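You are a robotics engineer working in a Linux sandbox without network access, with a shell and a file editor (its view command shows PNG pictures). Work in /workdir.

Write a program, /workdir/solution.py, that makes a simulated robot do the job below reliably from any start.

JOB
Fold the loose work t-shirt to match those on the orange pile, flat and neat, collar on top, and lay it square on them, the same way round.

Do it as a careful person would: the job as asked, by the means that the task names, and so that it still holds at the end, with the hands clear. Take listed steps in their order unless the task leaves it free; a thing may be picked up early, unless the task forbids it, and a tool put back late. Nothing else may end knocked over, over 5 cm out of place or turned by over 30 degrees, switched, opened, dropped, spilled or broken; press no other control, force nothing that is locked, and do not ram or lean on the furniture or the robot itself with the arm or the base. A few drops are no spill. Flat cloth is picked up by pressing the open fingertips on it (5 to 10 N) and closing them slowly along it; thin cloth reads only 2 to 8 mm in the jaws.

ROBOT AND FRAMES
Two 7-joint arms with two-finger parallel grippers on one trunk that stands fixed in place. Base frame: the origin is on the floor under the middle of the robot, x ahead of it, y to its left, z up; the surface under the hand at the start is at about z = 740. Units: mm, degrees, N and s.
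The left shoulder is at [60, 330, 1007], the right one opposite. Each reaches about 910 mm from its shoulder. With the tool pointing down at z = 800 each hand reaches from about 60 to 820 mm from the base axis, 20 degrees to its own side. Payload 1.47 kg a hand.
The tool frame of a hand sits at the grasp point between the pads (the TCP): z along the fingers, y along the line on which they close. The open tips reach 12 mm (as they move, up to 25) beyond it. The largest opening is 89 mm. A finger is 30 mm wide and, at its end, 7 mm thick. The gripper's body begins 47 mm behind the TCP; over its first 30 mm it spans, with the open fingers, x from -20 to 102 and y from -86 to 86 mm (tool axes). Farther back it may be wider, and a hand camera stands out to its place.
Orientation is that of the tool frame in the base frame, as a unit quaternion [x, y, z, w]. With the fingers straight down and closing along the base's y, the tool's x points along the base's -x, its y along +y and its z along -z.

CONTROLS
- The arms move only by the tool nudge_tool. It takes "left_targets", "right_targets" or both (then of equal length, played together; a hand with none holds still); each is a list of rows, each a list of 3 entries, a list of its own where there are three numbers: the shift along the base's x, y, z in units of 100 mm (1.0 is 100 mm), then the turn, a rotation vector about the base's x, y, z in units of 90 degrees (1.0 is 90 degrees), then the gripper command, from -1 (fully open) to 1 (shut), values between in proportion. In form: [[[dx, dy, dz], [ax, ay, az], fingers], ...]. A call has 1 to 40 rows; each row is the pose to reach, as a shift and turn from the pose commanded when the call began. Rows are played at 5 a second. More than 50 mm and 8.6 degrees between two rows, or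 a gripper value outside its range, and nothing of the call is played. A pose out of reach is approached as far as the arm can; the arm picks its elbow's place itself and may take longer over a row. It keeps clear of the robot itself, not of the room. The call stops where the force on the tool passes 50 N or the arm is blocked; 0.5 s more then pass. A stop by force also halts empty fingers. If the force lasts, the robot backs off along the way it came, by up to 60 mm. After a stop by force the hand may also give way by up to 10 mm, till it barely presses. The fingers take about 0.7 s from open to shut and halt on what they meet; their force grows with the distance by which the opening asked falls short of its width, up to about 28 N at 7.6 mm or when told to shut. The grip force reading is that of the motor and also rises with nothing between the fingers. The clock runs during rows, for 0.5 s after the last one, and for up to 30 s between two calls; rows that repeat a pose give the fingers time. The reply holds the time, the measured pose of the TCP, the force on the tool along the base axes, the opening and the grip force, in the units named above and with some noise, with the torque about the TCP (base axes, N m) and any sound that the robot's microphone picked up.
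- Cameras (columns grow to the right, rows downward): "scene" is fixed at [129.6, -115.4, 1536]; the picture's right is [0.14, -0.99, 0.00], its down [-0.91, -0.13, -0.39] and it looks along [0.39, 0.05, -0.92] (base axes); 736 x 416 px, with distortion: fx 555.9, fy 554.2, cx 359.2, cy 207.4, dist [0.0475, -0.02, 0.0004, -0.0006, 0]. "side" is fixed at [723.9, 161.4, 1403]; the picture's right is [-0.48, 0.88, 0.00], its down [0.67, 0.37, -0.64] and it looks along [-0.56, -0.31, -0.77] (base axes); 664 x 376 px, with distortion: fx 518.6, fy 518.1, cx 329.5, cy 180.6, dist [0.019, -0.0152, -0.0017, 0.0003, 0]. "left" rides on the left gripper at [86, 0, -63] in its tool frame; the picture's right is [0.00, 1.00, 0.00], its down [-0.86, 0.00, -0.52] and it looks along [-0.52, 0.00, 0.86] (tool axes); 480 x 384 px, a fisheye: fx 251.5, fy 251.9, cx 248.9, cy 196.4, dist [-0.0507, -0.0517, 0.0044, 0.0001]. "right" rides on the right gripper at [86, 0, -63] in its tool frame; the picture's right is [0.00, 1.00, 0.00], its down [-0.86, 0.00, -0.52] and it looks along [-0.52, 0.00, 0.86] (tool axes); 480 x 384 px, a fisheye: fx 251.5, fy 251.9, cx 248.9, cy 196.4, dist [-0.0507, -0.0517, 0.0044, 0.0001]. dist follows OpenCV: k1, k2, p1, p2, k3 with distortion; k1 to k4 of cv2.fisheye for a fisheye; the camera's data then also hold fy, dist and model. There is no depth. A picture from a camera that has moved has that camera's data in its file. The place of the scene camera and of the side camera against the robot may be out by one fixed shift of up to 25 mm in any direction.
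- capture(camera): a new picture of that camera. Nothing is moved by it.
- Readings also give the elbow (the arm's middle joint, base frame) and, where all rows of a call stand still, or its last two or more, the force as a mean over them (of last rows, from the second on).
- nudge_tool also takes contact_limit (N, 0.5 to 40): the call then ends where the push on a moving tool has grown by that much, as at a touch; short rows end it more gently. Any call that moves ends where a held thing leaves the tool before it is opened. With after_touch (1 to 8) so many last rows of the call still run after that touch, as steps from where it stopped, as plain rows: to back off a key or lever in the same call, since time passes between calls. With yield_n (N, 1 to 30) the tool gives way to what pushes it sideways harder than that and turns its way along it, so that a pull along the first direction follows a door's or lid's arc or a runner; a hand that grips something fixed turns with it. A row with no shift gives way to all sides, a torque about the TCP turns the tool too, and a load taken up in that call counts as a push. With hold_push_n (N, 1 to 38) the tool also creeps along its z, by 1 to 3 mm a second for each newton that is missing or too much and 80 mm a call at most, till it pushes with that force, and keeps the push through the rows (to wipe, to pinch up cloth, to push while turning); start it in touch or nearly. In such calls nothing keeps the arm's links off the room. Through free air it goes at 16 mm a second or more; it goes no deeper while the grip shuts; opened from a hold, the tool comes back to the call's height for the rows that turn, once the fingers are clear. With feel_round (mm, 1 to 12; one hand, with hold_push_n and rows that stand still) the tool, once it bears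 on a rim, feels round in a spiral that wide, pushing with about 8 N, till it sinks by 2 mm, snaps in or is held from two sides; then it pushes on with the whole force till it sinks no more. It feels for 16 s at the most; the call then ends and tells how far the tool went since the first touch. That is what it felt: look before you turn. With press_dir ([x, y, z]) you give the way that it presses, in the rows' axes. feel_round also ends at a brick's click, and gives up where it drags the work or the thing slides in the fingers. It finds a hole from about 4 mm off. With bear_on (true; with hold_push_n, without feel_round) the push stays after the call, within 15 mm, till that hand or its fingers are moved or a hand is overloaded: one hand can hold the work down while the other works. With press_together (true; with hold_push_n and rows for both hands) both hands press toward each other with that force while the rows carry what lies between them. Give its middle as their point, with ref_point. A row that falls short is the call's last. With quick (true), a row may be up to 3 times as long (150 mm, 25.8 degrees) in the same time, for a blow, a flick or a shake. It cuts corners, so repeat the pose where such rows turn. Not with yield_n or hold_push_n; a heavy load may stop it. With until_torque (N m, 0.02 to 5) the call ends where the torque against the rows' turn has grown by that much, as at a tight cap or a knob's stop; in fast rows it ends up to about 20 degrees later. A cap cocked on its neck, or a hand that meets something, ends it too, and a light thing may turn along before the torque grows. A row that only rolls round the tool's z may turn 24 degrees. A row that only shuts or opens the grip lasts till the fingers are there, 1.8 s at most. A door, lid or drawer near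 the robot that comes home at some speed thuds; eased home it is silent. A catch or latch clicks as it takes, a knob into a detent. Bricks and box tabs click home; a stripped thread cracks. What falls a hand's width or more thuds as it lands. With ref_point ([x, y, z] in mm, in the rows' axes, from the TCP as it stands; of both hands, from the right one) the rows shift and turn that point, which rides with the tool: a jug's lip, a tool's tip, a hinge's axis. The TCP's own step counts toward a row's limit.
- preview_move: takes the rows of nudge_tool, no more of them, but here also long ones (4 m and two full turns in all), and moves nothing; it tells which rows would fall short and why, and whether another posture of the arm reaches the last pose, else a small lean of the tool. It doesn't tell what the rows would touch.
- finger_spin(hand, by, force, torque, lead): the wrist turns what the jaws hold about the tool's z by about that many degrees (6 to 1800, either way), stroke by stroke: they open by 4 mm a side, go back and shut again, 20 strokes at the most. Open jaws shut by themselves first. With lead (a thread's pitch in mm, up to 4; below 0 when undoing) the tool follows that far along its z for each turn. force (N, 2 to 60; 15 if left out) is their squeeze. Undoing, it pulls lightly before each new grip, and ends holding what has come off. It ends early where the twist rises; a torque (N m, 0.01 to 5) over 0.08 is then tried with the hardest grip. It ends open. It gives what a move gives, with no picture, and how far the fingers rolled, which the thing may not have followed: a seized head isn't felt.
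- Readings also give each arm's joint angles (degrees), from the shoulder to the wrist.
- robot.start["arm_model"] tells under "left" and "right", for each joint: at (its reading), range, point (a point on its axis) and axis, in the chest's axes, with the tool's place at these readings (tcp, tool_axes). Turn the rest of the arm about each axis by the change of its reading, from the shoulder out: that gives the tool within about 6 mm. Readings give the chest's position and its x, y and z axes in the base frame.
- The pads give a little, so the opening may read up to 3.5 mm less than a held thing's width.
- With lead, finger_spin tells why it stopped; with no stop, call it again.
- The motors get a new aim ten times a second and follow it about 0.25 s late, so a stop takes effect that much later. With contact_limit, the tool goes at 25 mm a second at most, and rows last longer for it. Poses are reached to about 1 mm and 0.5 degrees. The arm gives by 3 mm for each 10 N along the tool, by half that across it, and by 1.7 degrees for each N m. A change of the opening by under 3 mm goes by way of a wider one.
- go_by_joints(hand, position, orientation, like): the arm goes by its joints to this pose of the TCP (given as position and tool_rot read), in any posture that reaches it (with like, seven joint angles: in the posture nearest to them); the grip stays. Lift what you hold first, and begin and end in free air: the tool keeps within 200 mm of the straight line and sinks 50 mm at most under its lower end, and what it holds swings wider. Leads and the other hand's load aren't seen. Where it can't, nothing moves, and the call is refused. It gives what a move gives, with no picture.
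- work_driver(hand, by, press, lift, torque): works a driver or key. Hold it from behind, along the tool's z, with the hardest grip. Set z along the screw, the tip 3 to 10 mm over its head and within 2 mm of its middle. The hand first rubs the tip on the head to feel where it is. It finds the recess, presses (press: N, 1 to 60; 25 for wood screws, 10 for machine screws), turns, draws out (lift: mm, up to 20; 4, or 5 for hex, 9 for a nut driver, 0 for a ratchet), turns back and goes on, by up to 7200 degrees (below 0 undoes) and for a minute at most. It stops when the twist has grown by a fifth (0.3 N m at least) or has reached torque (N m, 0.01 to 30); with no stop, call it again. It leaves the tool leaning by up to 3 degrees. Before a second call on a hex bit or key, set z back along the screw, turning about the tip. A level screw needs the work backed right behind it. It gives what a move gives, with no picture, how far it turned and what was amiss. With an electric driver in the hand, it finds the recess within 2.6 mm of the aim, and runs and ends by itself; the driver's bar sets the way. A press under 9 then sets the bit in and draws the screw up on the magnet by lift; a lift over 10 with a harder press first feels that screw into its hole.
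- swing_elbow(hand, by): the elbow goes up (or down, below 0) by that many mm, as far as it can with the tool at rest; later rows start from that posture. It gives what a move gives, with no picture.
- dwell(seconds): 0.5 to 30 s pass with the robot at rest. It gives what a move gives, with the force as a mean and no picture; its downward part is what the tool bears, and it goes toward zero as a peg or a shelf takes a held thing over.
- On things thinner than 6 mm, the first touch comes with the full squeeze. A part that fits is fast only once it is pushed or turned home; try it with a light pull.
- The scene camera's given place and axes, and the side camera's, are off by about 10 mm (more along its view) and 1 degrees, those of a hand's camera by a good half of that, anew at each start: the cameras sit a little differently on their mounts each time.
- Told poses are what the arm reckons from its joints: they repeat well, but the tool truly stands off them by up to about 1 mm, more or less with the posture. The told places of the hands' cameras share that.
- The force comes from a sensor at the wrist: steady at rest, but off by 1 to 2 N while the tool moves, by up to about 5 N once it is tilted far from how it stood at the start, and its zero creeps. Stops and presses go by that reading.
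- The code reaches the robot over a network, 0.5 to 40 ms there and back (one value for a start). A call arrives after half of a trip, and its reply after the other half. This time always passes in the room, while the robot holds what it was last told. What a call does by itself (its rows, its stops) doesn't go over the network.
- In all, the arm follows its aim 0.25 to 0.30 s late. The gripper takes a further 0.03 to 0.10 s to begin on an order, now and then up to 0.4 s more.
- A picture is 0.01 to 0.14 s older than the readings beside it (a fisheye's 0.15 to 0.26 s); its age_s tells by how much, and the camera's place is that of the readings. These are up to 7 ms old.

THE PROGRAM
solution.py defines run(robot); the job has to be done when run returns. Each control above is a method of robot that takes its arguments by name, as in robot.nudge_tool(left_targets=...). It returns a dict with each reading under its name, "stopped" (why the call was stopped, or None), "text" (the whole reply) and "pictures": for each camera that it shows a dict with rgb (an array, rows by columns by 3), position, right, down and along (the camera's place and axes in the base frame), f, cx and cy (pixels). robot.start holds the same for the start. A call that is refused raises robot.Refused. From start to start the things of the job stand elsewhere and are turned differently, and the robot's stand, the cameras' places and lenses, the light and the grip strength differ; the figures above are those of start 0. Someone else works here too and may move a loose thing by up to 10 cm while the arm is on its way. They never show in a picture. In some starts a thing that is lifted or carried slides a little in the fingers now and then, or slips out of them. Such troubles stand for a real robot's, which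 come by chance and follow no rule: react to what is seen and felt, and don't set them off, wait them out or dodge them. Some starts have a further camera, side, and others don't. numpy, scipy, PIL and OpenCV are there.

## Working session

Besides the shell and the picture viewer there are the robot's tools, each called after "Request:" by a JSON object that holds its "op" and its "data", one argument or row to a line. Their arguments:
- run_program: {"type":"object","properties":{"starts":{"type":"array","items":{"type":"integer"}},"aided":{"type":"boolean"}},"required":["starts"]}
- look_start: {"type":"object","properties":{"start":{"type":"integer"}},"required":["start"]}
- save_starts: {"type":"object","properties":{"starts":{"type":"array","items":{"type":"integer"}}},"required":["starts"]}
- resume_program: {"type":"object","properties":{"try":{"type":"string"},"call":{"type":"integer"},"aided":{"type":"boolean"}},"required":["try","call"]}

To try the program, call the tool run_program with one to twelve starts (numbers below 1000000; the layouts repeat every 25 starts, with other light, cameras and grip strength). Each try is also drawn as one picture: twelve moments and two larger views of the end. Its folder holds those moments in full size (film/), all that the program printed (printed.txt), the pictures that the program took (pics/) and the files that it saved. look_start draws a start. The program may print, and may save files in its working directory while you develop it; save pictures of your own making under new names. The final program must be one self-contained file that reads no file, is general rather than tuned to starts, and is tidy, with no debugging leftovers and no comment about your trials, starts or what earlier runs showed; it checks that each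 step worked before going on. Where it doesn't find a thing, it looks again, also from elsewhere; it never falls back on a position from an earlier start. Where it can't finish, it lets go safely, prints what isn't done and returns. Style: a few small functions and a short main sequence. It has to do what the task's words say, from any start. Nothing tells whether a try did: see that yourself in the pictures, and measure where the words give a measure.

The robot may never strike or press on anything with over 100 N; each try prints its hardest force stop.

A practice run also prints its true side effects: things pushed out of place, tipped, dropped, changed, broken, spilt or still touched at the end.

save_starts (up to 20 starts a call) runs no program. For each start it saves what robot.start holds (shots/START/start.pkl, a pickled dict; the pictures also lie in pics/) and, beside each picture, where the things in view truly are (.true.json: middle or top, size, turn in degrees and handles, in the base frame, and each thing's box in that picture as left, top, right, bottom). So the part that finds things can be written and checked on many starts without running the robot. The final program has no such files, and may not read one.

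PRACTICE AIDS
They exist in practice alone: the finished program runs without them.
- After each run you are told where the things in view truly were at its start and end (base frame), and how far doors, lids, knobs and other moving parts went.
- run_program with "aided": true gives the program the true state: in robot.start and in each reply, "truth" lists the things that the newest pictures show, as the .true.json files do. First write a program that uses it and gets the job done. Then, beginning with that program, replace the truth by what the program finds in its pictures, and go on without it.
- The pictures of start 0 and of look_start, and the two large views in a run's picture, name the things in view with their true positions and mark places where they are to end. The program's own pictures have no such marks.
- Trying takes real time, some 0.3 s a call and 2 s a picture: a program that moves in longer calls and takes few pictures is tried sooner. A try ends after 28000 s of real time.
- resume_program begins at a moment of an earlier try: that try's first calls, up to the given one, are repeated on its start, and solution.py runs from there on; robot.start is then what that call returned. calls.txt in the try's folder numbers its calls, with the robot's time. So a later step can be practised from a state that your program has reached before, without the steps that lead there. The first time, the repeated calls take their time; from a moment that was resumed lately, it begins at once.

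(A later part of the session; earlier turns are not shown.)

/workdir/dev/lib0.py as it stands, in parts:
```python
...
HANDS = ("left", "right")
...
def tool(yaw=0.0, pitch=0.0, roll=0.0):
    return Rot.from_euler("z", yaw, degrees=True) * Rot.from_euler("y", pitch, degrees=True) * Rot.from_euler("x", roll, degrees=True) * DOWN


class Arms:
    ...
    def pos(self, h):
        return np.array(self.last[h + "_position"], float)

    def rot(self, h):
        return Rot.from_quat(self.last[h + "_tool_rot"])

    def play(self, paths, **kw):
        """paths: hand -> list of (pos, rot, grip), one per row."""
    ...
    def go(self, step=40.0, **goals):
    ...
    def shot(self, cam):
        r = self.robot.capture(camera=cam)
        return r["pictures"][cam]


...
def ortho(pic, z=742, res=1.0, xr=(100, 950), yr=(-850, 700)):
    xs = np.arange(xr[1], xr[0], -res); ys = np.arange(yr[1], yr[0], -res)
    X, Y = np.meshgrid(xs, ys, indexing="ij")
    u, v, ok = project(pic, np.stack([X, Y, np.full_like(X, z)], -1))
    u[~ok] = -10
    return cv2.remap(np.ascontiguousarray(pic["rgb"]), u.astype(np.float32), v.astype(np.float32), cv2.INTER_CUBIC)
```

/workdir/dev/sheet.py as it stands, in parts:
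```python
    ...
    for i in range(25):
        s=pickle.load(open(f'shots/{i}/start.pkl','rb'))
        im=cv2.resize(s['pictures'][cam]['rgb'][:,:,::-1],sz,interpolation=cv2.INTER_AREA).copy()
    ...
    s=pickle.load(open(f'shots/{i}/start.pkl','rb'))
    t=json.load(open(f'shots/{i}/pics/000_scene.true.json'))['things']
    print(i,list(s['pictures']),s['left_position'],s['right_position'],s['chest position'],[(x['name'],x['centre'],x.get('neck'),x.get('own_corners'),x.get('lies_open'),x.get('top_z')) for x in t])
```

View /workdir/dev/o.png

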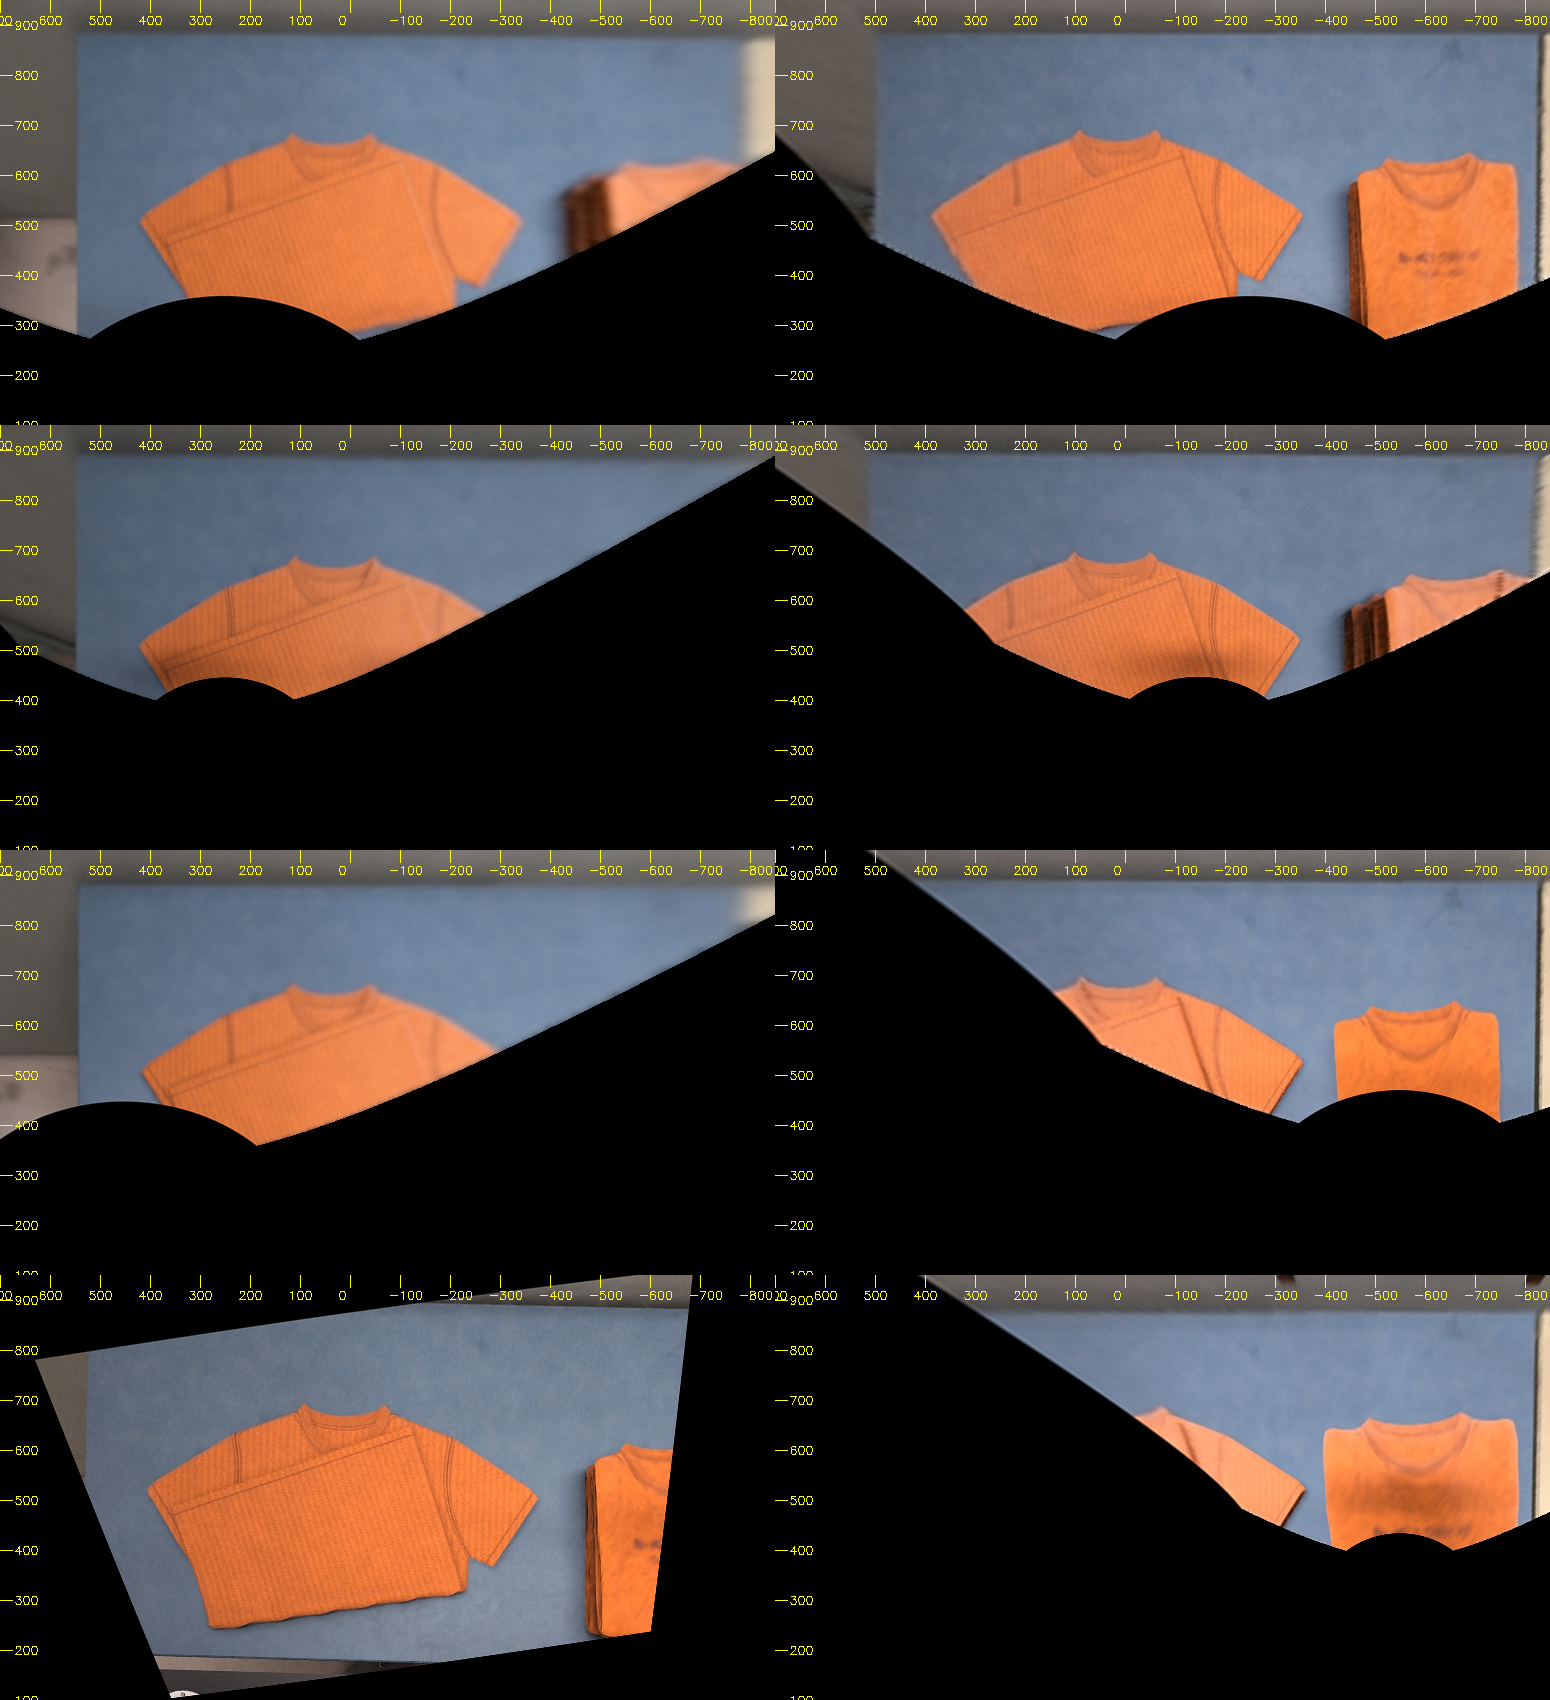

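View /workdir/dev/o2.png

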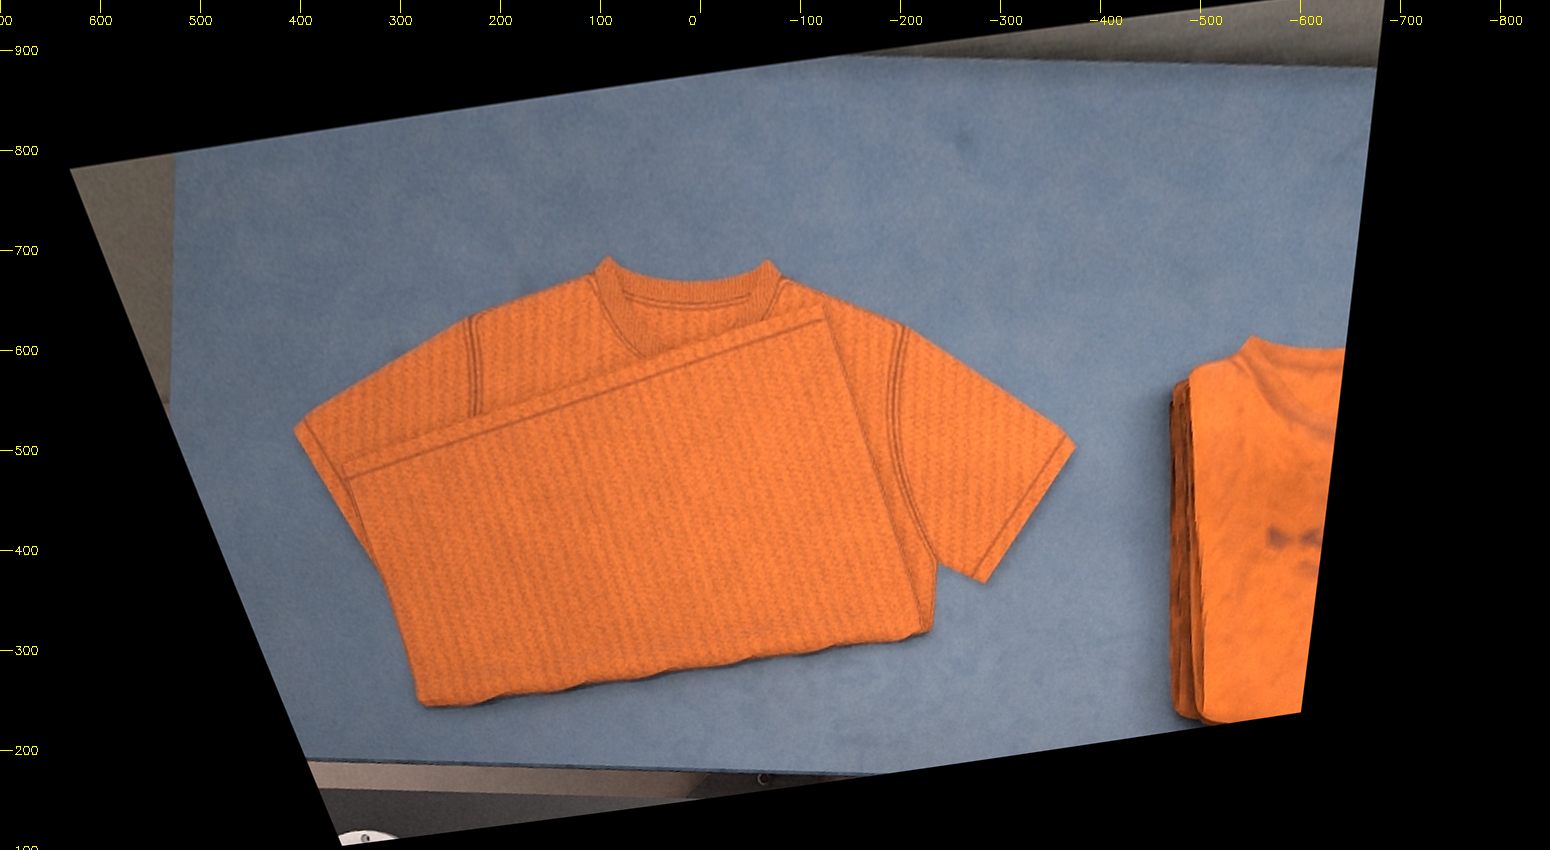

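```bash
cd /workdir; cat >> dev/lib0.py <<'E'


def brief(r, tag=""):
    print(tag, "t=%.1f" % r["clock"], r["stopped"] or "", *[f"| {h[0]} p={r[h+'_position']} F={r[h+'_contact_force']} w={r[h+'_gripper_width']} g={r[h+'_finger_force']}" for h in HANDS])


def opening(mm):
    return 1 - mm / 44.5
E
cat dev/lib0.py > solution.py; cat >> solution.py <<'E'

def run(robot):
    import time
    A = Arms(robot)
    g = opening(40)
    L, R = np.array([622., 234]), np.array([622., -166])
    rl, rr = tool(70), tool(-70)
    brief(A.go(left=([*L, 800], rl, g), right=([*R, 800], rr, g)), "above")
    print(A.last["text"])
    A.shot("left"); A.shot("right"); A.shot("scene")
    brief(A.go(step=20, left=([*L, 775], rl, g), right=([*R, 775], rr, g)), "near")
    for h, P in (("left", L), ("right", R)):
        brief(A.go(step=3, contact_limit=4, **{h: ([*P, 750], None)}), "touch")
        print(A.last["text"][:300])
    A.shot("left"); A.shot("right")
    for w in ((40, 25), (25, 12), (12, 0)):
        paths = {h: [(A.pos(h), A.rot(h), opening(x)) for x in np.linspace(w[0], w[1], 6)] for h in HANDS}
        brief(A.play(paths, hold_push_n=7), "close")
        A.shot("left")
    print(A.last["text"])
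    A.shot("right"); A.shot("scene")
    brief(A.go(step=15, left=([*L, 820], rl), right=([*R, 820], rr)), "lift")
    A.shot("left"); A.shot("right"); A.shot("scene"); A.shot("side")
    brief(A.go(step=25, left=([*(L - [70, 0]), 1000], rl), right=([*(R - [70, 0]), 1000], rr)), "lift")
    A.shot("scene"); A.shot("side")
    P = Rot.from_euler("y", -40, degrees=True)
    brief(A.go(step=25, left=([*(L - [70, 0]), 1250], P * rl), right=([*(R - [70, 0]), 1250], P * rr)), "lift")
    A.shot("scene"); A.shot("side")
    P = Rot.from_euler("y", -85, degrees=True)
    brief(A.go(step=25, left=([*(L - [0, 0]), 1460], P * rl), right=([*(R - [0, 0]), 1460], P * rr)), "lift")
    A.shot("scene"); A.shot("side")
    print(A.last["text"], A.last.get("truth"))
E
```

```text
(no output)
```

Request:
{"op": "run_program", "data": {
  "starts": [0],
  "aided": true
}}

```text
start 0: the program ran to its end; ended at 29 s after 31 calls; force stops 0; side effects: crew tee is still touched; picture: runs/005_start0/film.png
truly, at the start (base frame, mm): loose work t-shirt middle [455.0, 51.0, 744.0], its own corners (two of the hem, then the upper outer ends) [[474.0, 364.0, 747.0], [642.0, -100.0, 746.0], [534.0, -328.0, 741.0], [531.0, 395.0, 741.0]], the middle of its top edge [664.0, 34.0, 742.0], 64% lying open
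truly, at the end (base frame, mm): loose work t-shirt middle [662.0, 39.0, 1187.0], its own corners (two of the hem, then the upper outer ends) [[642.0, 281.0, 829.0], [674.0, -173.0, 831.0], [598.0, -168.0, 1305.0], [727.0, 218.0, 1298.0]], the middle of its top edge [638.0, 35.0, 1479.0], 10% lying open
.05, 0.04, -0.02]
left_gripper_width: 3.7
left_finger_force: 28.2
left_joint angles: [36.4, 39.3, -30.3, 102.6, 26.9, 45.3, -117.7]
left_elbow: [253.1, 219.9, 1205.0]
right_position: [623.0, -165.6, 767.0]
right_tool_rot: [0.576, 0.818, 0.003, -0.001]
right_contact_force: [-0.6, -0.6, 6.9]
right_mean force: [-0.61, -0.32, 6.93]
right_moment: [0.01, 0.05, -0.02]
right_gripper_width: 4.4
right_finger_force: 8.7
right_joint angles: [54.6, 49.5, -47.4, 96.9, 44.3, 54.0, -120.0]
right_elbow: [234.1, -152.0, 1170.0]
left joints allow a turn about the tool's z of: [110.0, -310.0]
right joints allow a turn about the tool's z of: [300.0, -110.0]
chest position: [-0.5, 0.3, 1006.9]
chest axes: [[1.0, 0.0, 0.0003], [0.0, 1.0, 0.0], [-0.0003, 0.0, 1.0]]
lift t=21.2  | l p=[620.2, 234.5, 816.1] F=[-0.4, -0.8, 0.0] w=3.3 g=28.0 | r p=[620.9, -166.2, 816.2] F=[-0.2, 0.7, 0.0] w=4.1 g=8.3
lift t=23.6  | l p=[551.3, 234.1, 999.1] F=[0.0, -0.8, -0.6] w=3.3 g=27.7 | r p=[552.1, -166.2, 999.5] F=[-0.1, 1.2, -0.5] w=4.1 g=8.3
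lift t=26.4  | l p=[553.1, 233.7, 1250.3] F=[1.2, -0.8, 1.1] w=3.0 g=27.9 | r p=[552.0, -166.5, 1250.3] F=[0.1, 0.6, -0.6] w=4.1 g=8.1
lift t=28.9  | l p=[622.2, 234.5, 1459.4] F=[2.1, -0.2, 1.1] w=3.0 g=27.5 | r p=[621.2, -165.3, 1460.1] F=[0.0, 0.8, -0.6] w=3.7 g=6.5
clock: 28.9
left_position: [622.2, 234.5, 1459.4]
left_tool_rot: [-0.422, 0.604, -0.387, 0.555]
left_contact_force: [2.1, -0.2, 1.1]
left_moment: [-0.03, 0.39, -0.09]
left_gripper_width: 3.0
left_finger_force: 27.5
left_joint angles: [39.8, -14.6, -25.0, 94.7, -54.2, 19.8, -62.6]
left_elbow: [53.1, 365.1, 1302.9]
right_position: [621.2, -165.3, 1460.1]
right_tool_rot: [0.426, 0.603, 0.388, 0.552]
right_contact_force: [0.0, 0.8, -0.6]
right_moment: [0.0, 0.06, -0.03]
right_gripper_width: 3.7
right_finger_force: 6.5
right_joint angles: [118.7, 28.3, -119.4, 93.6, 21.4, 15.4, -106.3]
right_elbow: [44.1, -206.2, 1277.1]
left joints allow a turn about the tool's z of: [120.0, -310.0]
right joints allow a turn about the tool's z of: [310.0, -110.0]
chest position: [-0.2, 0.3, 1006.9]
chest axes: [[1.0, 0.0, 0.0], [0.0, 1.0, 0.0], [0.0, 0.0, 1.0]] [{'name': 'loose work t-shirt', 'centre': [663.0, 38.0, 1188.0], 'corners': [[600.0, -170.0, 1304.0], [688.0, -236.0, 1237.0], [675.0, 294.0, 1226.0], [639.0, 280.0, 1234.0]], 'top_z': 1504.0, 'own_corners': [[646.0, 281.0, 828.0], [673.0, -174.0, 832.0], [600.0, -170.0, 1304.0], [732.0, 216.0, 1300.0]], 'lies_open': 0.1, 'neck': [639.0, 36.0, 1480.0]}]
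```

```bash
cd /workdir; grep -E "t=|contact|stopp" runs/005_start0/printed.txt | head -40; ls runs/005_start0/pics/*.png | xargs -n1 basename | tr '\n' ' '; cat > dev/mont.py <<'E'
import sys,glob,cv2,numpy as np,os
# mont.py run cols width pattern...
run,cols,w=sys.argv[1],int(sys.argv[2]),int(sys.argv[3])
run=glob.glob(f'runs/{int(run):03d}_*')[0]
fs=[]
for p in sys.argv[4:]: fs+=sorted(glob.glob(f'{run}/{p}.png'))
ims=[]
for f in fs:
    im=cv2.imread(f); im=cv2.resize(im,(w,int(im.shape[0]*w/im.shape[1])),interpolation=cv2.INTER_AREA)
    cv2.putText(im,os.path.basename(f)[:-4],(4,16),0,0.55,(0,255,255),2); ims.append(im)
rows=[]
for i in range(0,len(ims),cols):
    r=ims[i:i+cols]; h=max(x.shape[0] for x in r)
    r=[np.pad(x,((0,h-x.shape[0]),(0,0),(0,0))) for x in r]; r=np.hstack(r)
    rows.append(np.pad(r,((0,0),(0,cols*w-r.shape[1]),(0,0))))
cv2.imwrite('dev/m.png',np.vstack(rows))
E
python3 dev/mont.py 5 4 440 'pics/00[1-9]*' 'pics/0[1-9]*'
```

```text
above t=2.8  | l p=[622.5, 234.2, 800.1] F=[0.1, 0.0, 0.0] w=39.6 g=0.0 | r p=[621.9, -166.3, 799.7] F=[0.1, 0.2, 0.3] w=39.6 g=0.2
left_contact_force: [0.1, 0.0, 0.0]
right_contact_force: [0.1, 0.2, 0.3]
near t=3.9  | l p=[622.3, 233.4, 774.9] F=[0.2, 0.2, -0.3] w=40.0 g=0.0 | r p=[622.1, -165.7, 775.6] F=[0.0, 0.1, 0.1] w=40.0 g=0.0
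stopped: stopped in row 6 (left hand): the force on the tool changed by as much as was asked; the commanded pose now lies on the row's line, as far along as the tool got
touch t=5.6 stopped in row 6 (left hand): the force on the tool changed by as much as was asked; the commanded pose now lies on the row's line, as far along as the tool got | l p=[621.5, 233.0, 766.8] F=[0.2, 0.3, 1.4] w=40.0 g=0.1 | r p=[621.9, -165.7, 775.8] F=[0.1, 0.1, 0.1] w=40.0 g=0.1
left_contact_force: [0.2, 0.3, 1.4]
stopped: stopped in row 6 (right hand): the force on the tool changed by as much as was asked; the commanded pose now lies on the row's line, as far along as the tool got
touch t=7.3 stopped in row 6 (right hand): the force on the tool changed by as much as was asked; the commanded pose now lies on the row's line, as far along as the tool got | l p=[621.4, 233.0, 767.1] F=[0.3, 0.1, 0.9] w=40.0 g=0.1 | r p=[622.8, -166.2, 766.7] F=[0.1, 0.0, 1.3] w=40.0 g=0.5
left_contact_force: [0.3, 0.1, 0.9]
close t=10.4  | l p=[622.5, 233.0, 767.0] F=[-1.6, 0.2, 7.5] w=24.8 g=1.4 | r p=[622.8, -166.0, 767.2] F=[-1.4, -0.3, 7.4] w=24.8 g=1.4
close t=12.8  | l p=[622.7, 232.7, 767.3] F=[-0.8, -0.4, 6.5] w=11.5 g=1.8 | r p=[622.9, -166.1, 767.3] F=[-1.0, -0.3, 6.8] w=11.5 g=1.6
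close t=19.6  | l p=[623.2, 232.1, 767.1] F=[-0.9, -0.6, 6.8] w=3.7 g=28.2 | r p=[623.0, -165.6, 767.0] F=[-0.6, -0.6, 6.9] w=4.4 g=8.7
left_contact_force: [-0.9, -0.6, 6.8]
right_contact_force: [-0.6, -0.6, 6.9]
lift t=21.2  | l p=[620.2, 234.5, 816.1] F=[-0.4, -0.8, 0.0] w=3.3 g=28.0 | r p=[620.9, -166.2, 816.2] F=[-0.2, 0.7, 0.0] w=4.1 g=8.3
lift t=23.6  | l p=[551.3, 234.1, 999.1] F=[0.0, -0.8, -0.6] w=3.3 g=27.7 | r p=[552.1, -166.2, 999.5] F=[-0.1, 1.2, -0.5] w=4.1 g=8.3
lift t=26.4  | l p=[553.1, 233.7, 1250.3] F=[1.2, -0.8, 1.1] w=3.0 g=27.9 | r p=[552.0, -166.5, 1250.3] F=[0.1, 0.6, -0.6] w=4.1 g=8.1
lift t=28.9  | l p=[622.2, 234.5, 1459.4] F=[2.1, -0.2, 1.1] w=3.0 g=27.5 | r p=[621.2, -165.3, 1460.1] F=[0.0, 0.8, -0.6] w=3.7 g=6.5
left_contact_force: [2.1, -0.2, 1.1]
right_contact_force: [0.0, 0.8, -0.6]
000_left.png 000_right.png 000_scene.png 000_side.png 002_left.png 003_right.png 004_scene.png 008_left.png 009_right.png 012_left.png 014_left.png 017_left.png 018_right.png 019_scene.png 021_left.png 022_right.png 023_scene.png 024_side.png 026_scene.png 027_side.png 029_scene.png 030_side.png 032_scene.png 033_side.png 
```

View /workdir/dev/m.png

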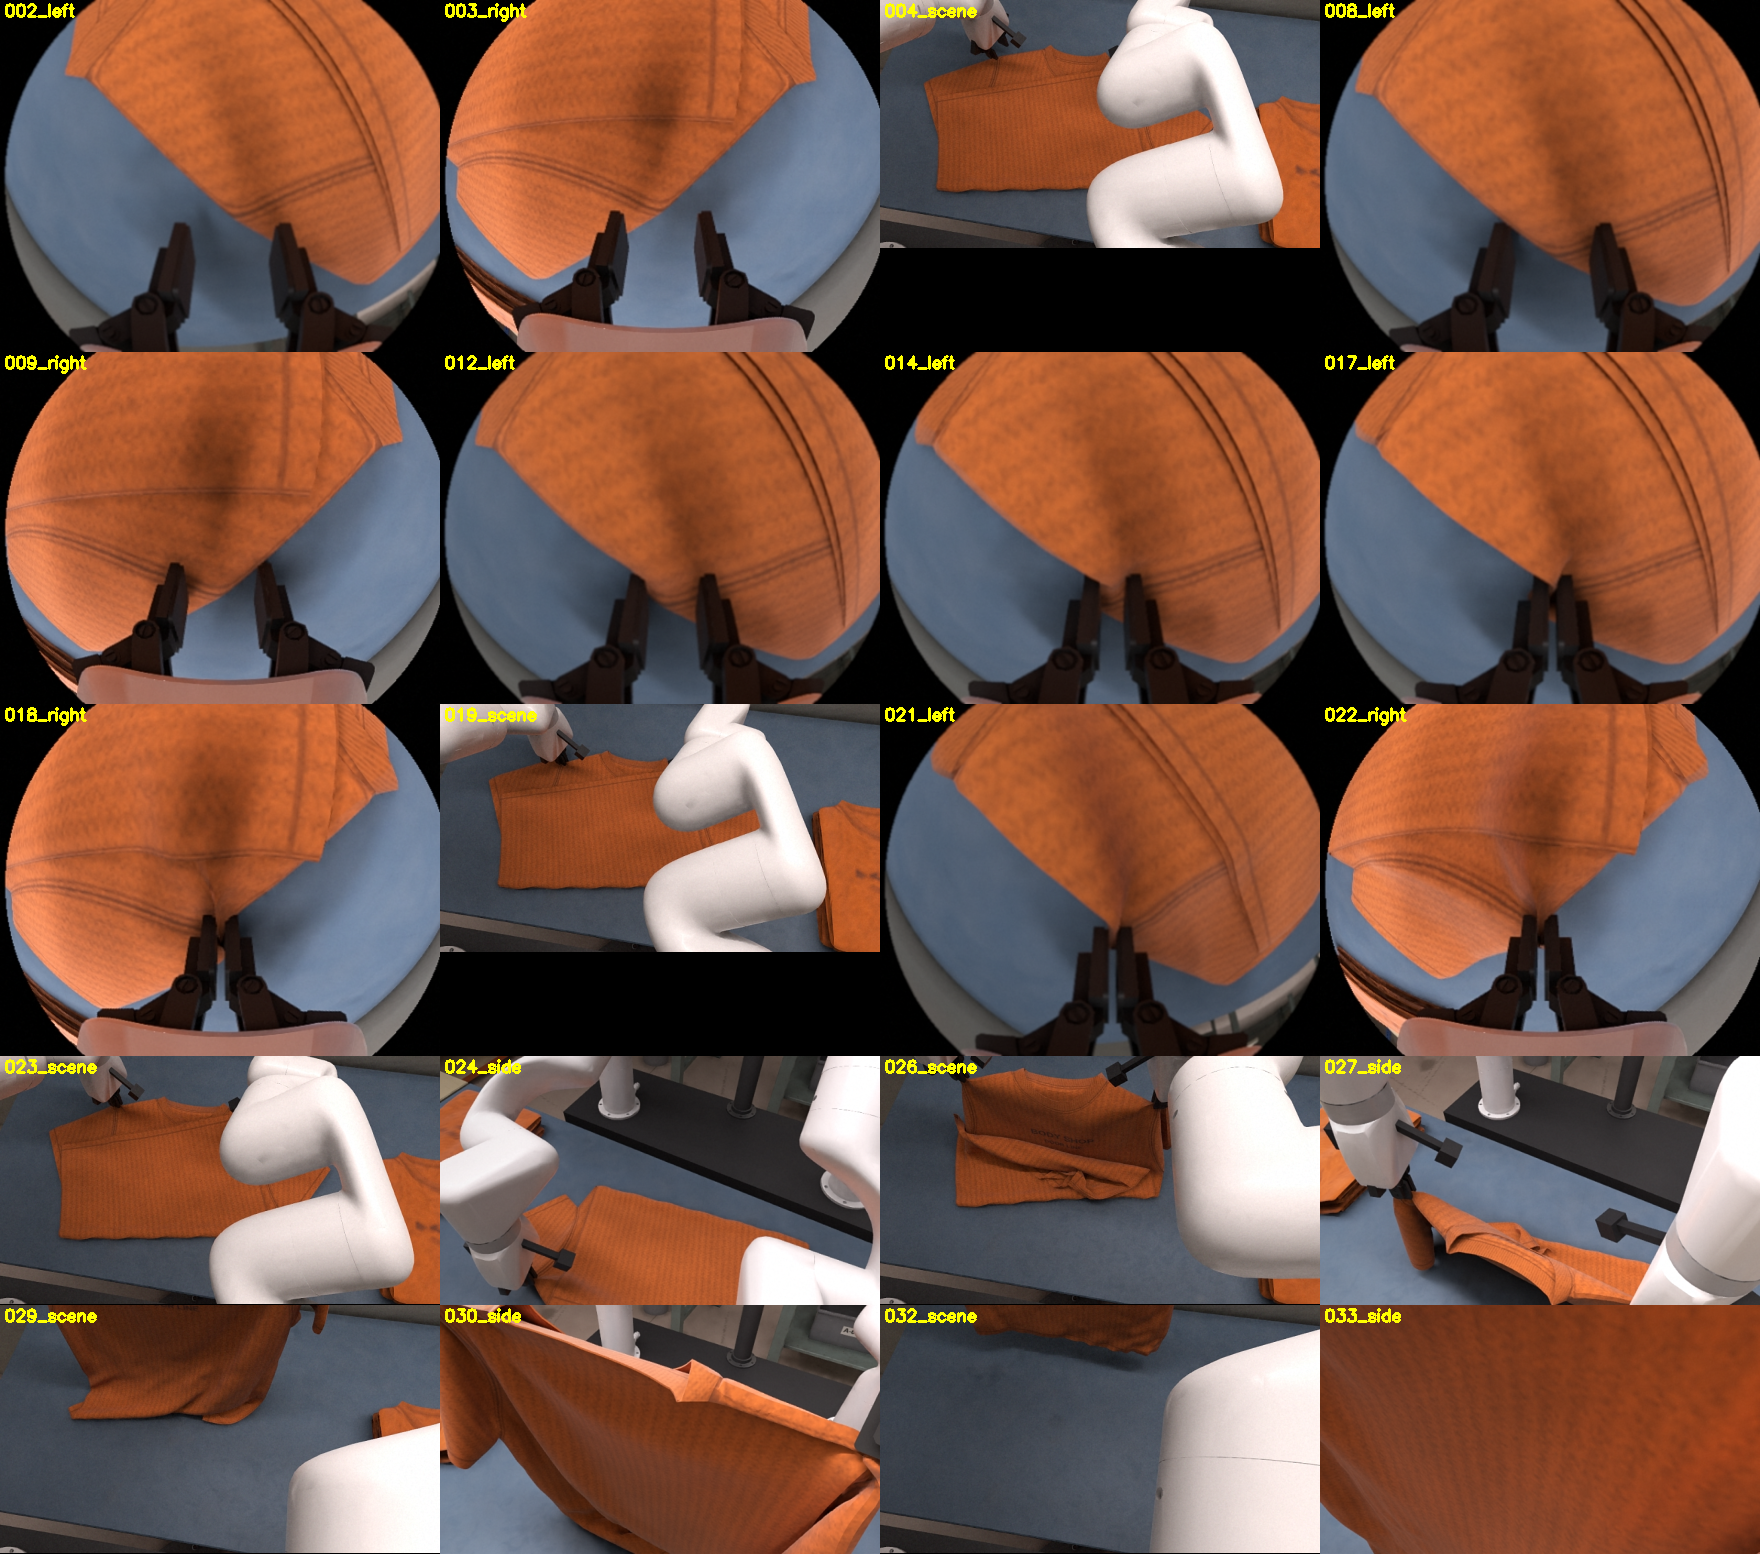

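```bash
cd /workdir; python3 dev/mont.py 5 2 900 'pics/026*' 'pics/027*' 'pics/029*' 'pics/030*'; which gcc g++ cc clang; python3 -c "import numba" ; python3 -c "import mujoco"; python3 -c "import matplotlib; print('mpl')"; pip list 2>/dev/null | head -40
```

```text
which: no gcc in (/usr/local/sbin:/usr/local/bin:/usr/sbin:/usr/bin:/sbin:/bin)
which: no g++ in (/usr/local/sbin:/usr/local/bin:/usr/sbin:/usr/bin:/sbin:/bin)
which: no cc in (/usr/local/sbin:/usr/local/bin:/usr/sbin:/usr/bin:/sbin:/bin)
which: no clang in (/usr/local/sbin:/usr/local/bin:/usr/sbin:/usr/bin:/sbin:/bin)
Traceback (most recent call last):
  File "<string>", line 1, in <module>
    import numba
ModuleNotFoundError: No module named 'numba'
Traceback (most recent call last):
  File "<string>", line 1, in <module>
    import matplotlib; print('mpl')
    ^^^^^^^^^^^^^^^^^
ModuleNotFoundError: No module named 'matplotlib'
```

View /workdir/dev/m.png

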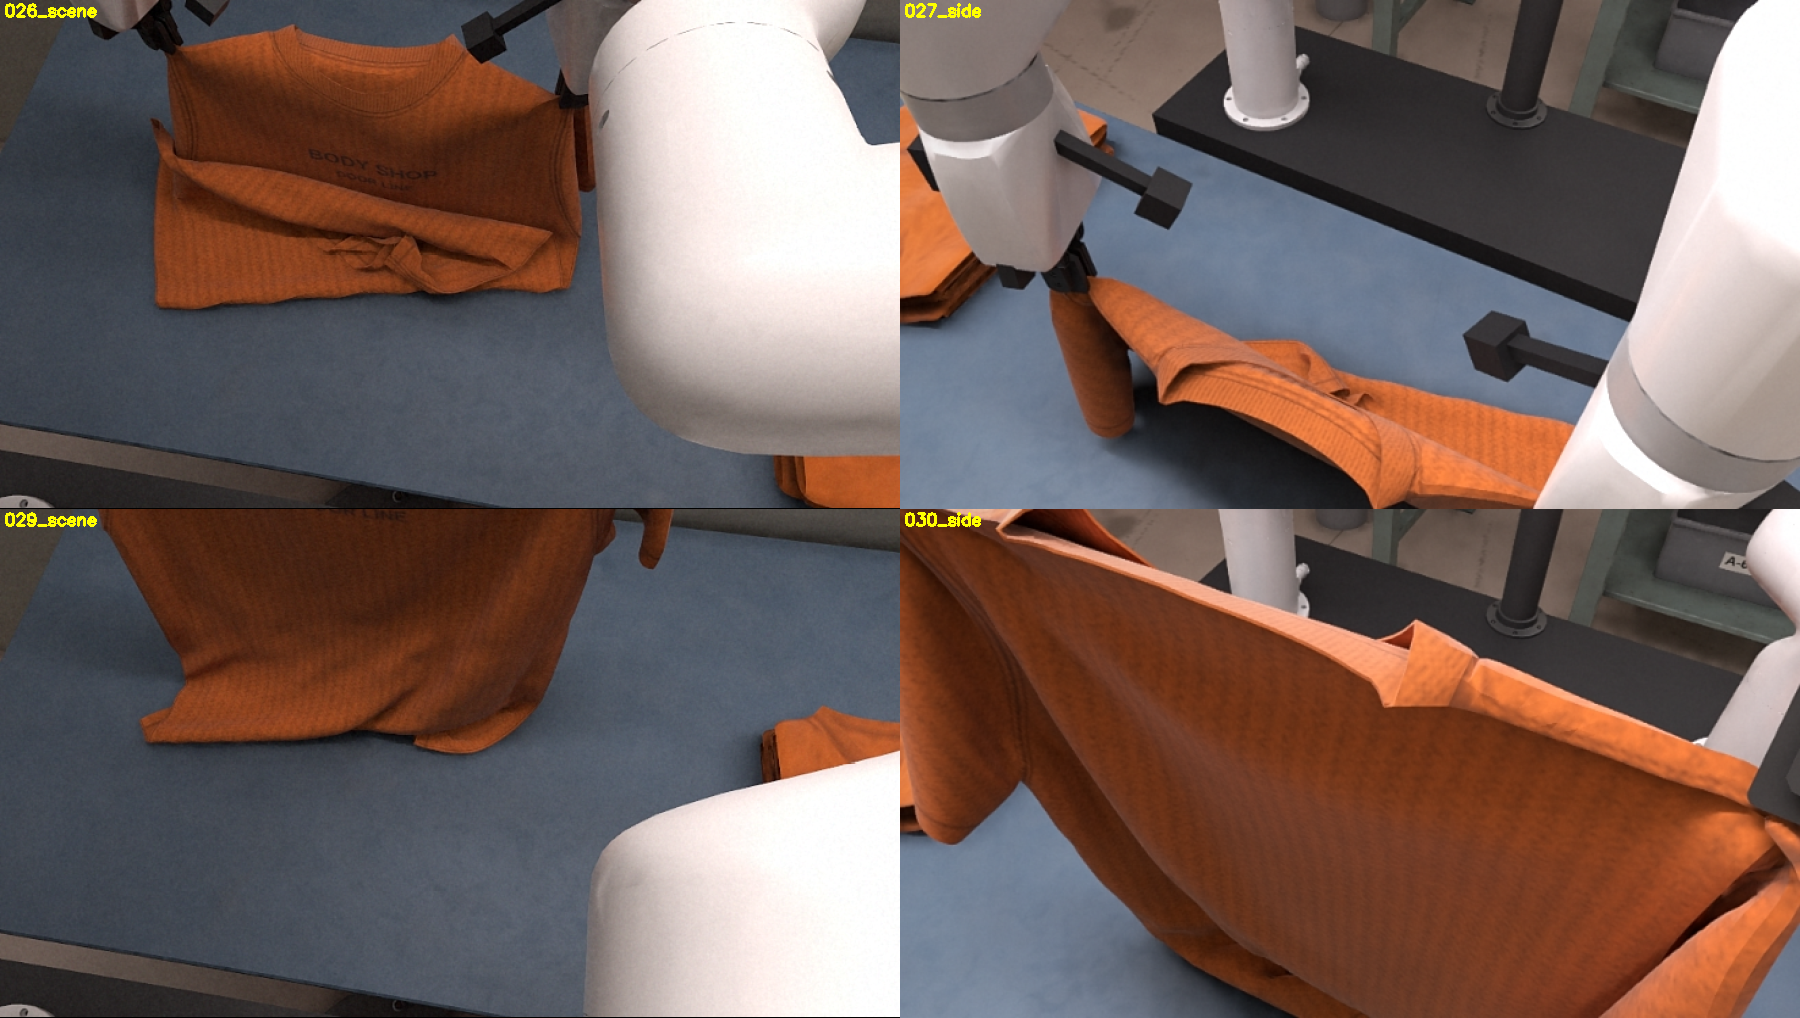

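```bash
cd /workdir; python3 -c "import mujoco; print(mujoco.__version__)"; cat > dev/lay.py <<'E'
import sys; sys.path.insert(0,'dev')
from lib0 import *
import json
ims=[]
for i in range(25):
    s=pickle.load(open(f'shots/{i}/start.pkl','rb'))
    p=s['pictures']['right']
    def mask(o):
        o=o.astype(float); return ((o[...,0]>1.45*o[...,2])&(o[...,0]>1.25*o[...,1])&(o[...,0]>130)).astype(np.uint8)
    o=ortho(p,z=799,res=2,xr=(0,1000),yr=(-950,750))
    m=mask(o); n,l,st,c=cv2.connectedComponentsWithStats(cv2.morphologyEx(m,cv2.MORPH_OPEN,np.ones((9,9))))
    k=[j for j in range(1,n) if st[j,4]>5000]; j=max(k,key=lambda j:c[j,0])
    pts=np.argwhere(l==j); xy=np.c_[1000-2*pts[:,0],750-2*pts[:,1]].astype(np.float32)
    (cx,cy),(a,b),ang=cv2.minAreaRect(xy)
    o2=ortho(p,z=740,res=2,xr=(0,1000),yr=(-950,750)).astype(float)
    o3=ortho(s['pictures']['left'],z=740,res=2,xr=(0,1000),yr=(-950,750)).astype(float)
    def blue(o): return (o[...,2]>o[...,0]*1.08)&(o[...,2]>60)
    bl=cv2.morphologyEx((blue(o2)|blue(o3)).astype(np.uint8),cv2.MORPH_OPEN,np.ones((9,9)))
    pts=np.argwhere(bl); 
    t=json.load(open(f'shots/{i}/pics/000_scene.true.json'))['things'][0]
    oc=np.array(t['own_corners']); d=oc[3]-oc[2]
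    print(i,'pile',round(cx),round(cy),round(a),round(b),round(ang,1),'table x',1000-2*pts[:,0].max(),1000-2*pts[:,0].min(),'y',750-2*pts[:,1].max(),750-2*pts[:,1].min(),'neck',t['neck'],'yaw',round(np.degrees(np.arctan2(-d[0],d[1])),1))
    im=np.where((o2.sum(-1)>0)[...,None]&(np.arange(850)[None,:,None]>350),o2,o3).astype(np.uint8)
    im=cv2.resize(im,(374,220)); cv2.putText(im,str(i),(5,20),0,0.7,(255,255,0),2); ims.append(im)
cv2.imwrite('dev/m.png',np.vstack([np.hstack(ims[r*5:r*5+5]) for r in range(5)])[:,:,::-1])
E
python3 dev/lay.py
```

```text
3.10.0
0 pile 421 -574 334 276 3.5 table x 184 900 y -822 554 neck [664.0, 34.0, 742.0] yaw 0.2
1 pile 527 -569 329 280 13.8 table x 174 898 y -852 548 neck [664.0, 58.0, 742.0] yaw 8.8
2 pile 438 -561 287 337 79.2 table x 176 904 y -822 564 neck [660.0, 46.0, 742.0] yaw -0.4
3 pile 387 -615 337 275 3.6 table x 184 878 y -856 492 neck [677.0, 13.0, 742.0] yaw 7.3
4 pile 441 -596 286 335 83.4 table x 190 898 y -826 542 neck [687.0, 39.0, 742.0] yaw 4.4
5 pile 545 -561 300 360 89.4 table x 244 974 y -810 598 neck [715.0, 93.0, 742.0] yaw -5.7
6 pile 504 -474 281 329 88.9 table x 194 892 y -714 628 neck [674.0, 164.0, 742.0] yaw 8.3
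7 pile 503 -486 278 330 84.5 table x 98 962 y -780 642 neck [686.0, 110.0, 742.0] yaw -9.5
8 pile 472 -563 299 273 8.8 table x 194 904 y -812 556 neck [706.0, 20.0, 742.0] yaw 2.1
9 pile 530 -477 331 282 6.8 table x 228 926 y -724 630 neck [693.0, 101.0, 742.0] yaw 0.2
10 pile 398 -606 338 282 1.8 table x 194 886 y -812 530 neck [648.0, 1.0, 742.0] yaw -4.5
11 pile 520 -485 286 337 82.0 table x 240 958 y -732 638 neck [730.0, 116.0, 742.0] yaw 3.1
12 pile 442 -576 284 342 86.3 table x 188 920 y -828 572 neck [663.0, 6.0, 742.0] yaw -1.0
13 pile 403 -612 290 332 84.7 table x 182 912 y -836 548 neck [670.0, 3.0, 742.0] yaw -0.6
14 pile 458 -538 300 354 82.5 table x 190 922 y -800 614 neck [696.0, 66.0, 742.0] yaw -4.5
15 pile 392 -603 345 285 2.5 table x 182 920 y -858 564 neck [661.0, 84.0, 742.0] yaw 6.3
16 pile 465 -580 290 345 82.5 table x 178 888 y -822 554 neck [633.0, 50.0, 742.0] yaw -1.8
17 pile 434 -586 287 337 82.9 table x 196 896 y -800 538 neck [668.0, 51.0, 742.0] yaw -0.1
18 pile 436 -589 344 294 0.0 table x 182 894 y -810 546 neck [656.0, -3.0, 742.0] yaw -4.7
19 pile 530 -562 333 279 9.8 table x 192 896 y -792 556 neck [695.0, 25.0, 742.0] yaw -0.2
20 pile 416 -540 309 352 83.5 table x 184 942 y -836 600 neck [642.0, 100.0, 742.0] yaw 0.4
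21 pile 403 -591 286 338 90.0 table x 186 924 y -836 562 neck [646.0, 59.0, 742.0] yaw 5.5
22 pile 409 -651 279 329 85.0 table x 188 898 y -858 494 neck [667.0, -31.0, 742.0] yaw 1.5
23 pile 519 -454 284 346 81.4 table x 232 956 y -724 644 neck [739.0, 102.0, 742.0] yaw 0.1
24 pile 470 -578 281 335 89.0 table x 196 896 y -804 546 neck [692.0, 32.0, 742.0] yaw -4.8
```

View /workdir/dev/m.png

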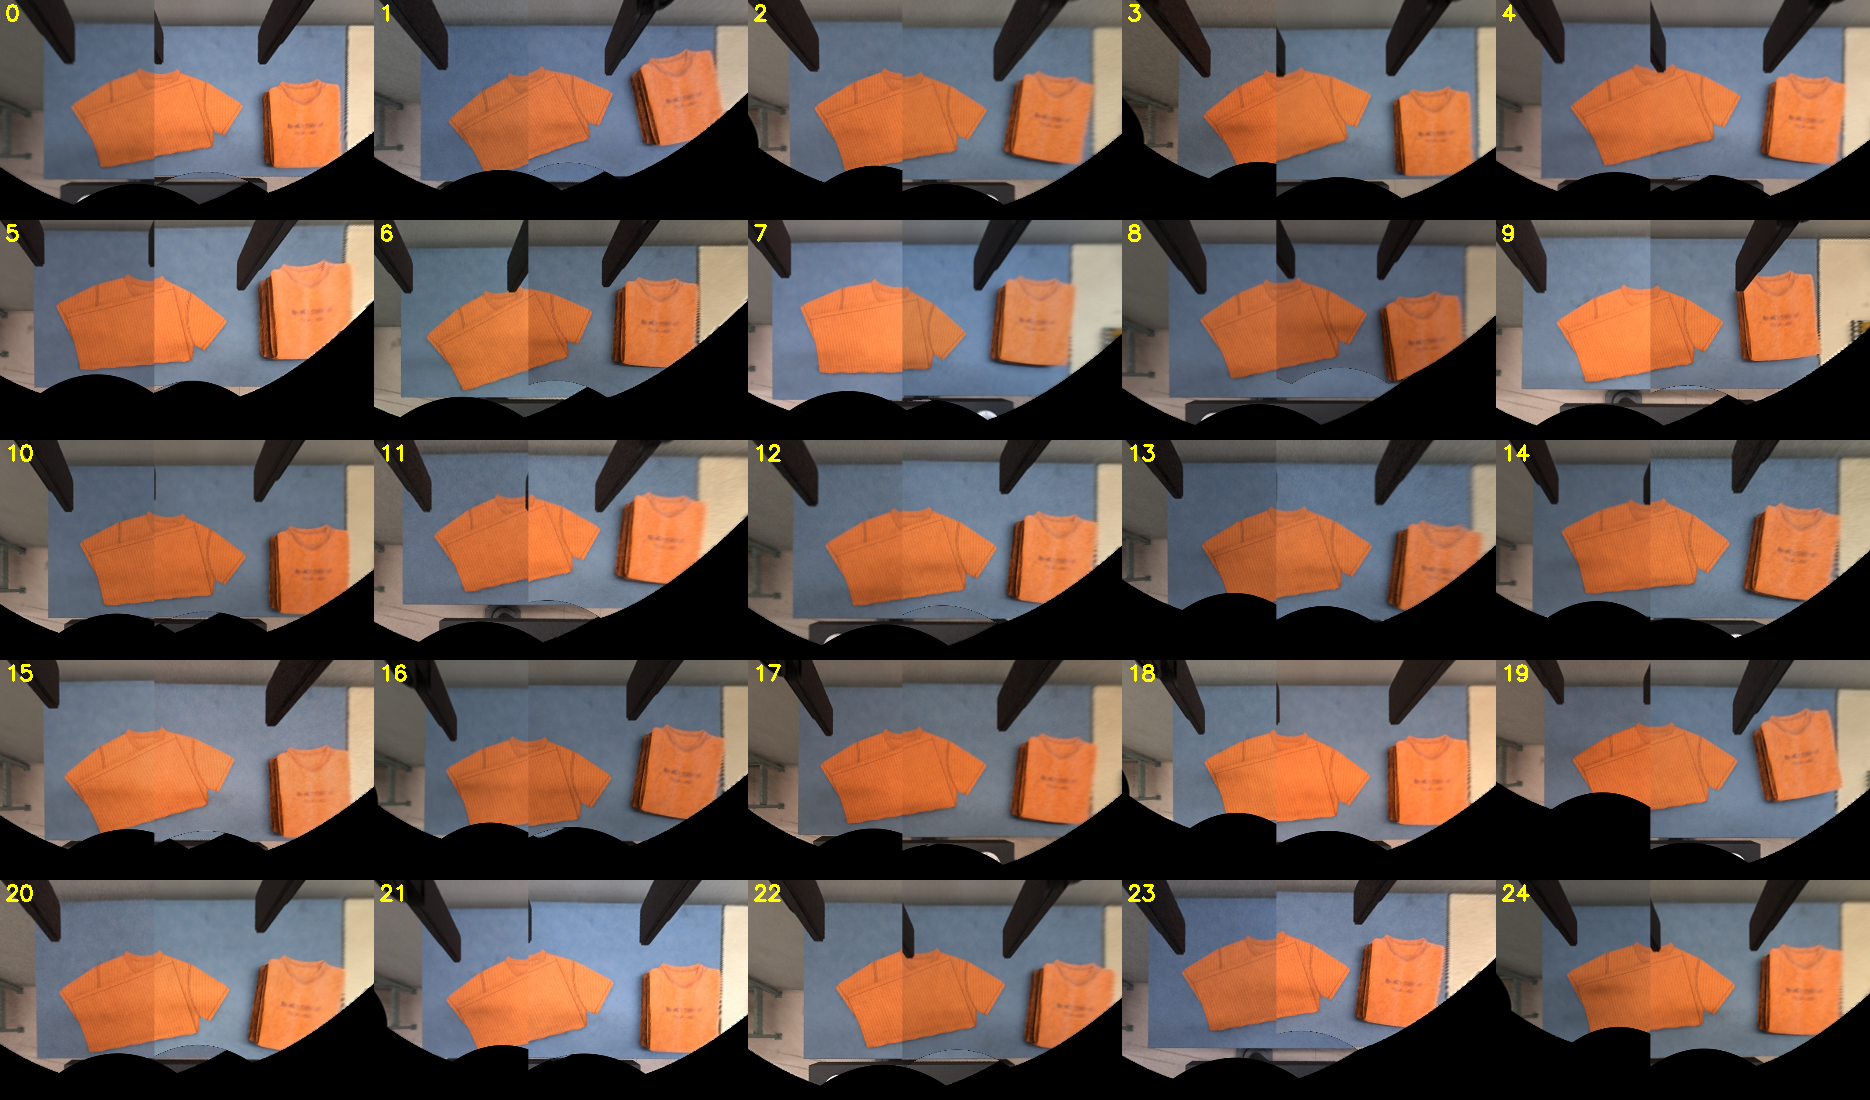

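```bash
cd /workdir; cat >> dev/lib0.py <<'E'


def unit(v):
    v = np.asarray(v, float)
    return v / np.linalg.norm(v)


def heading(v):
    return float(np.degrees(np.arctan2(v[1], v[0])))


def tip_pose(xy, z, rot, ext=24.0):
    return np.array([xy[0], xy[1], z]) - rot.apply([0, 0, ext])


def pinch(A, goals, width=36, force=6, top=742):
    g = opening(width)
    A.go(**{h: (tip_pose(xy, top + 50, r), r, g) for h, (xy, r) in goals.items()})
    A.go(step=20, **{h: (tip_pose(xy, top + 9, r), r, g) for h, (xy, r) in goals.items()})
    paths = {h: [(A.pos(h), A.rot(h), g)] * 5 + [(A.pos(h), A.rot(h), opening(x)) for x in list(np.arange(width - 4, 7, -4.0)) + [0, 0, 0]] for h in goals}
    brief(A.play(paths, hold_push_n=force, press_dir=[0, 0, -1]), "pinch")
E
cat dev/lib0.py > solution.py; cat >> solution.py <<'E'

def run(robot):
    A = Arms(robot)
    t = robot.start["truth"][0]
    HL, HR = np.array(t["own_corners"][0][:2], float), np.array(t["own_corners"][1][:2], float)
    e = unit(HL - HR); n = np.array([e[1], -e[0]]); a = heading(n)
    v = 0 if abs(t["neck"][1] - 34) < 2 else 1
    if v == 0:
        goals = {"left": (HL - 104 * e - 16 * n, tool(a)), "right": (HR + 104 * e - 0 * n, tool(a - 90))}
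        f = 5
    else:
        goals = {"left": (HL - 104 * e - 4 * n, tool(a + 90, 0, -8)), "right": (HR + 104 * e - 16 * n, tool(a))}
        f = 2.5
    pinch(A, goals, 36, f, 747)
    A.shot("left"); A.shot("right")
    brief(A.go(step=20, **{h: (A.pos(h) + [*(-30 * n), 70], None) for h in HANDS}), "lift")
    A.shot("left"); A.shot("right"); A.shot("side"); A.shot("scene")
E
```

```text
(no output)
```

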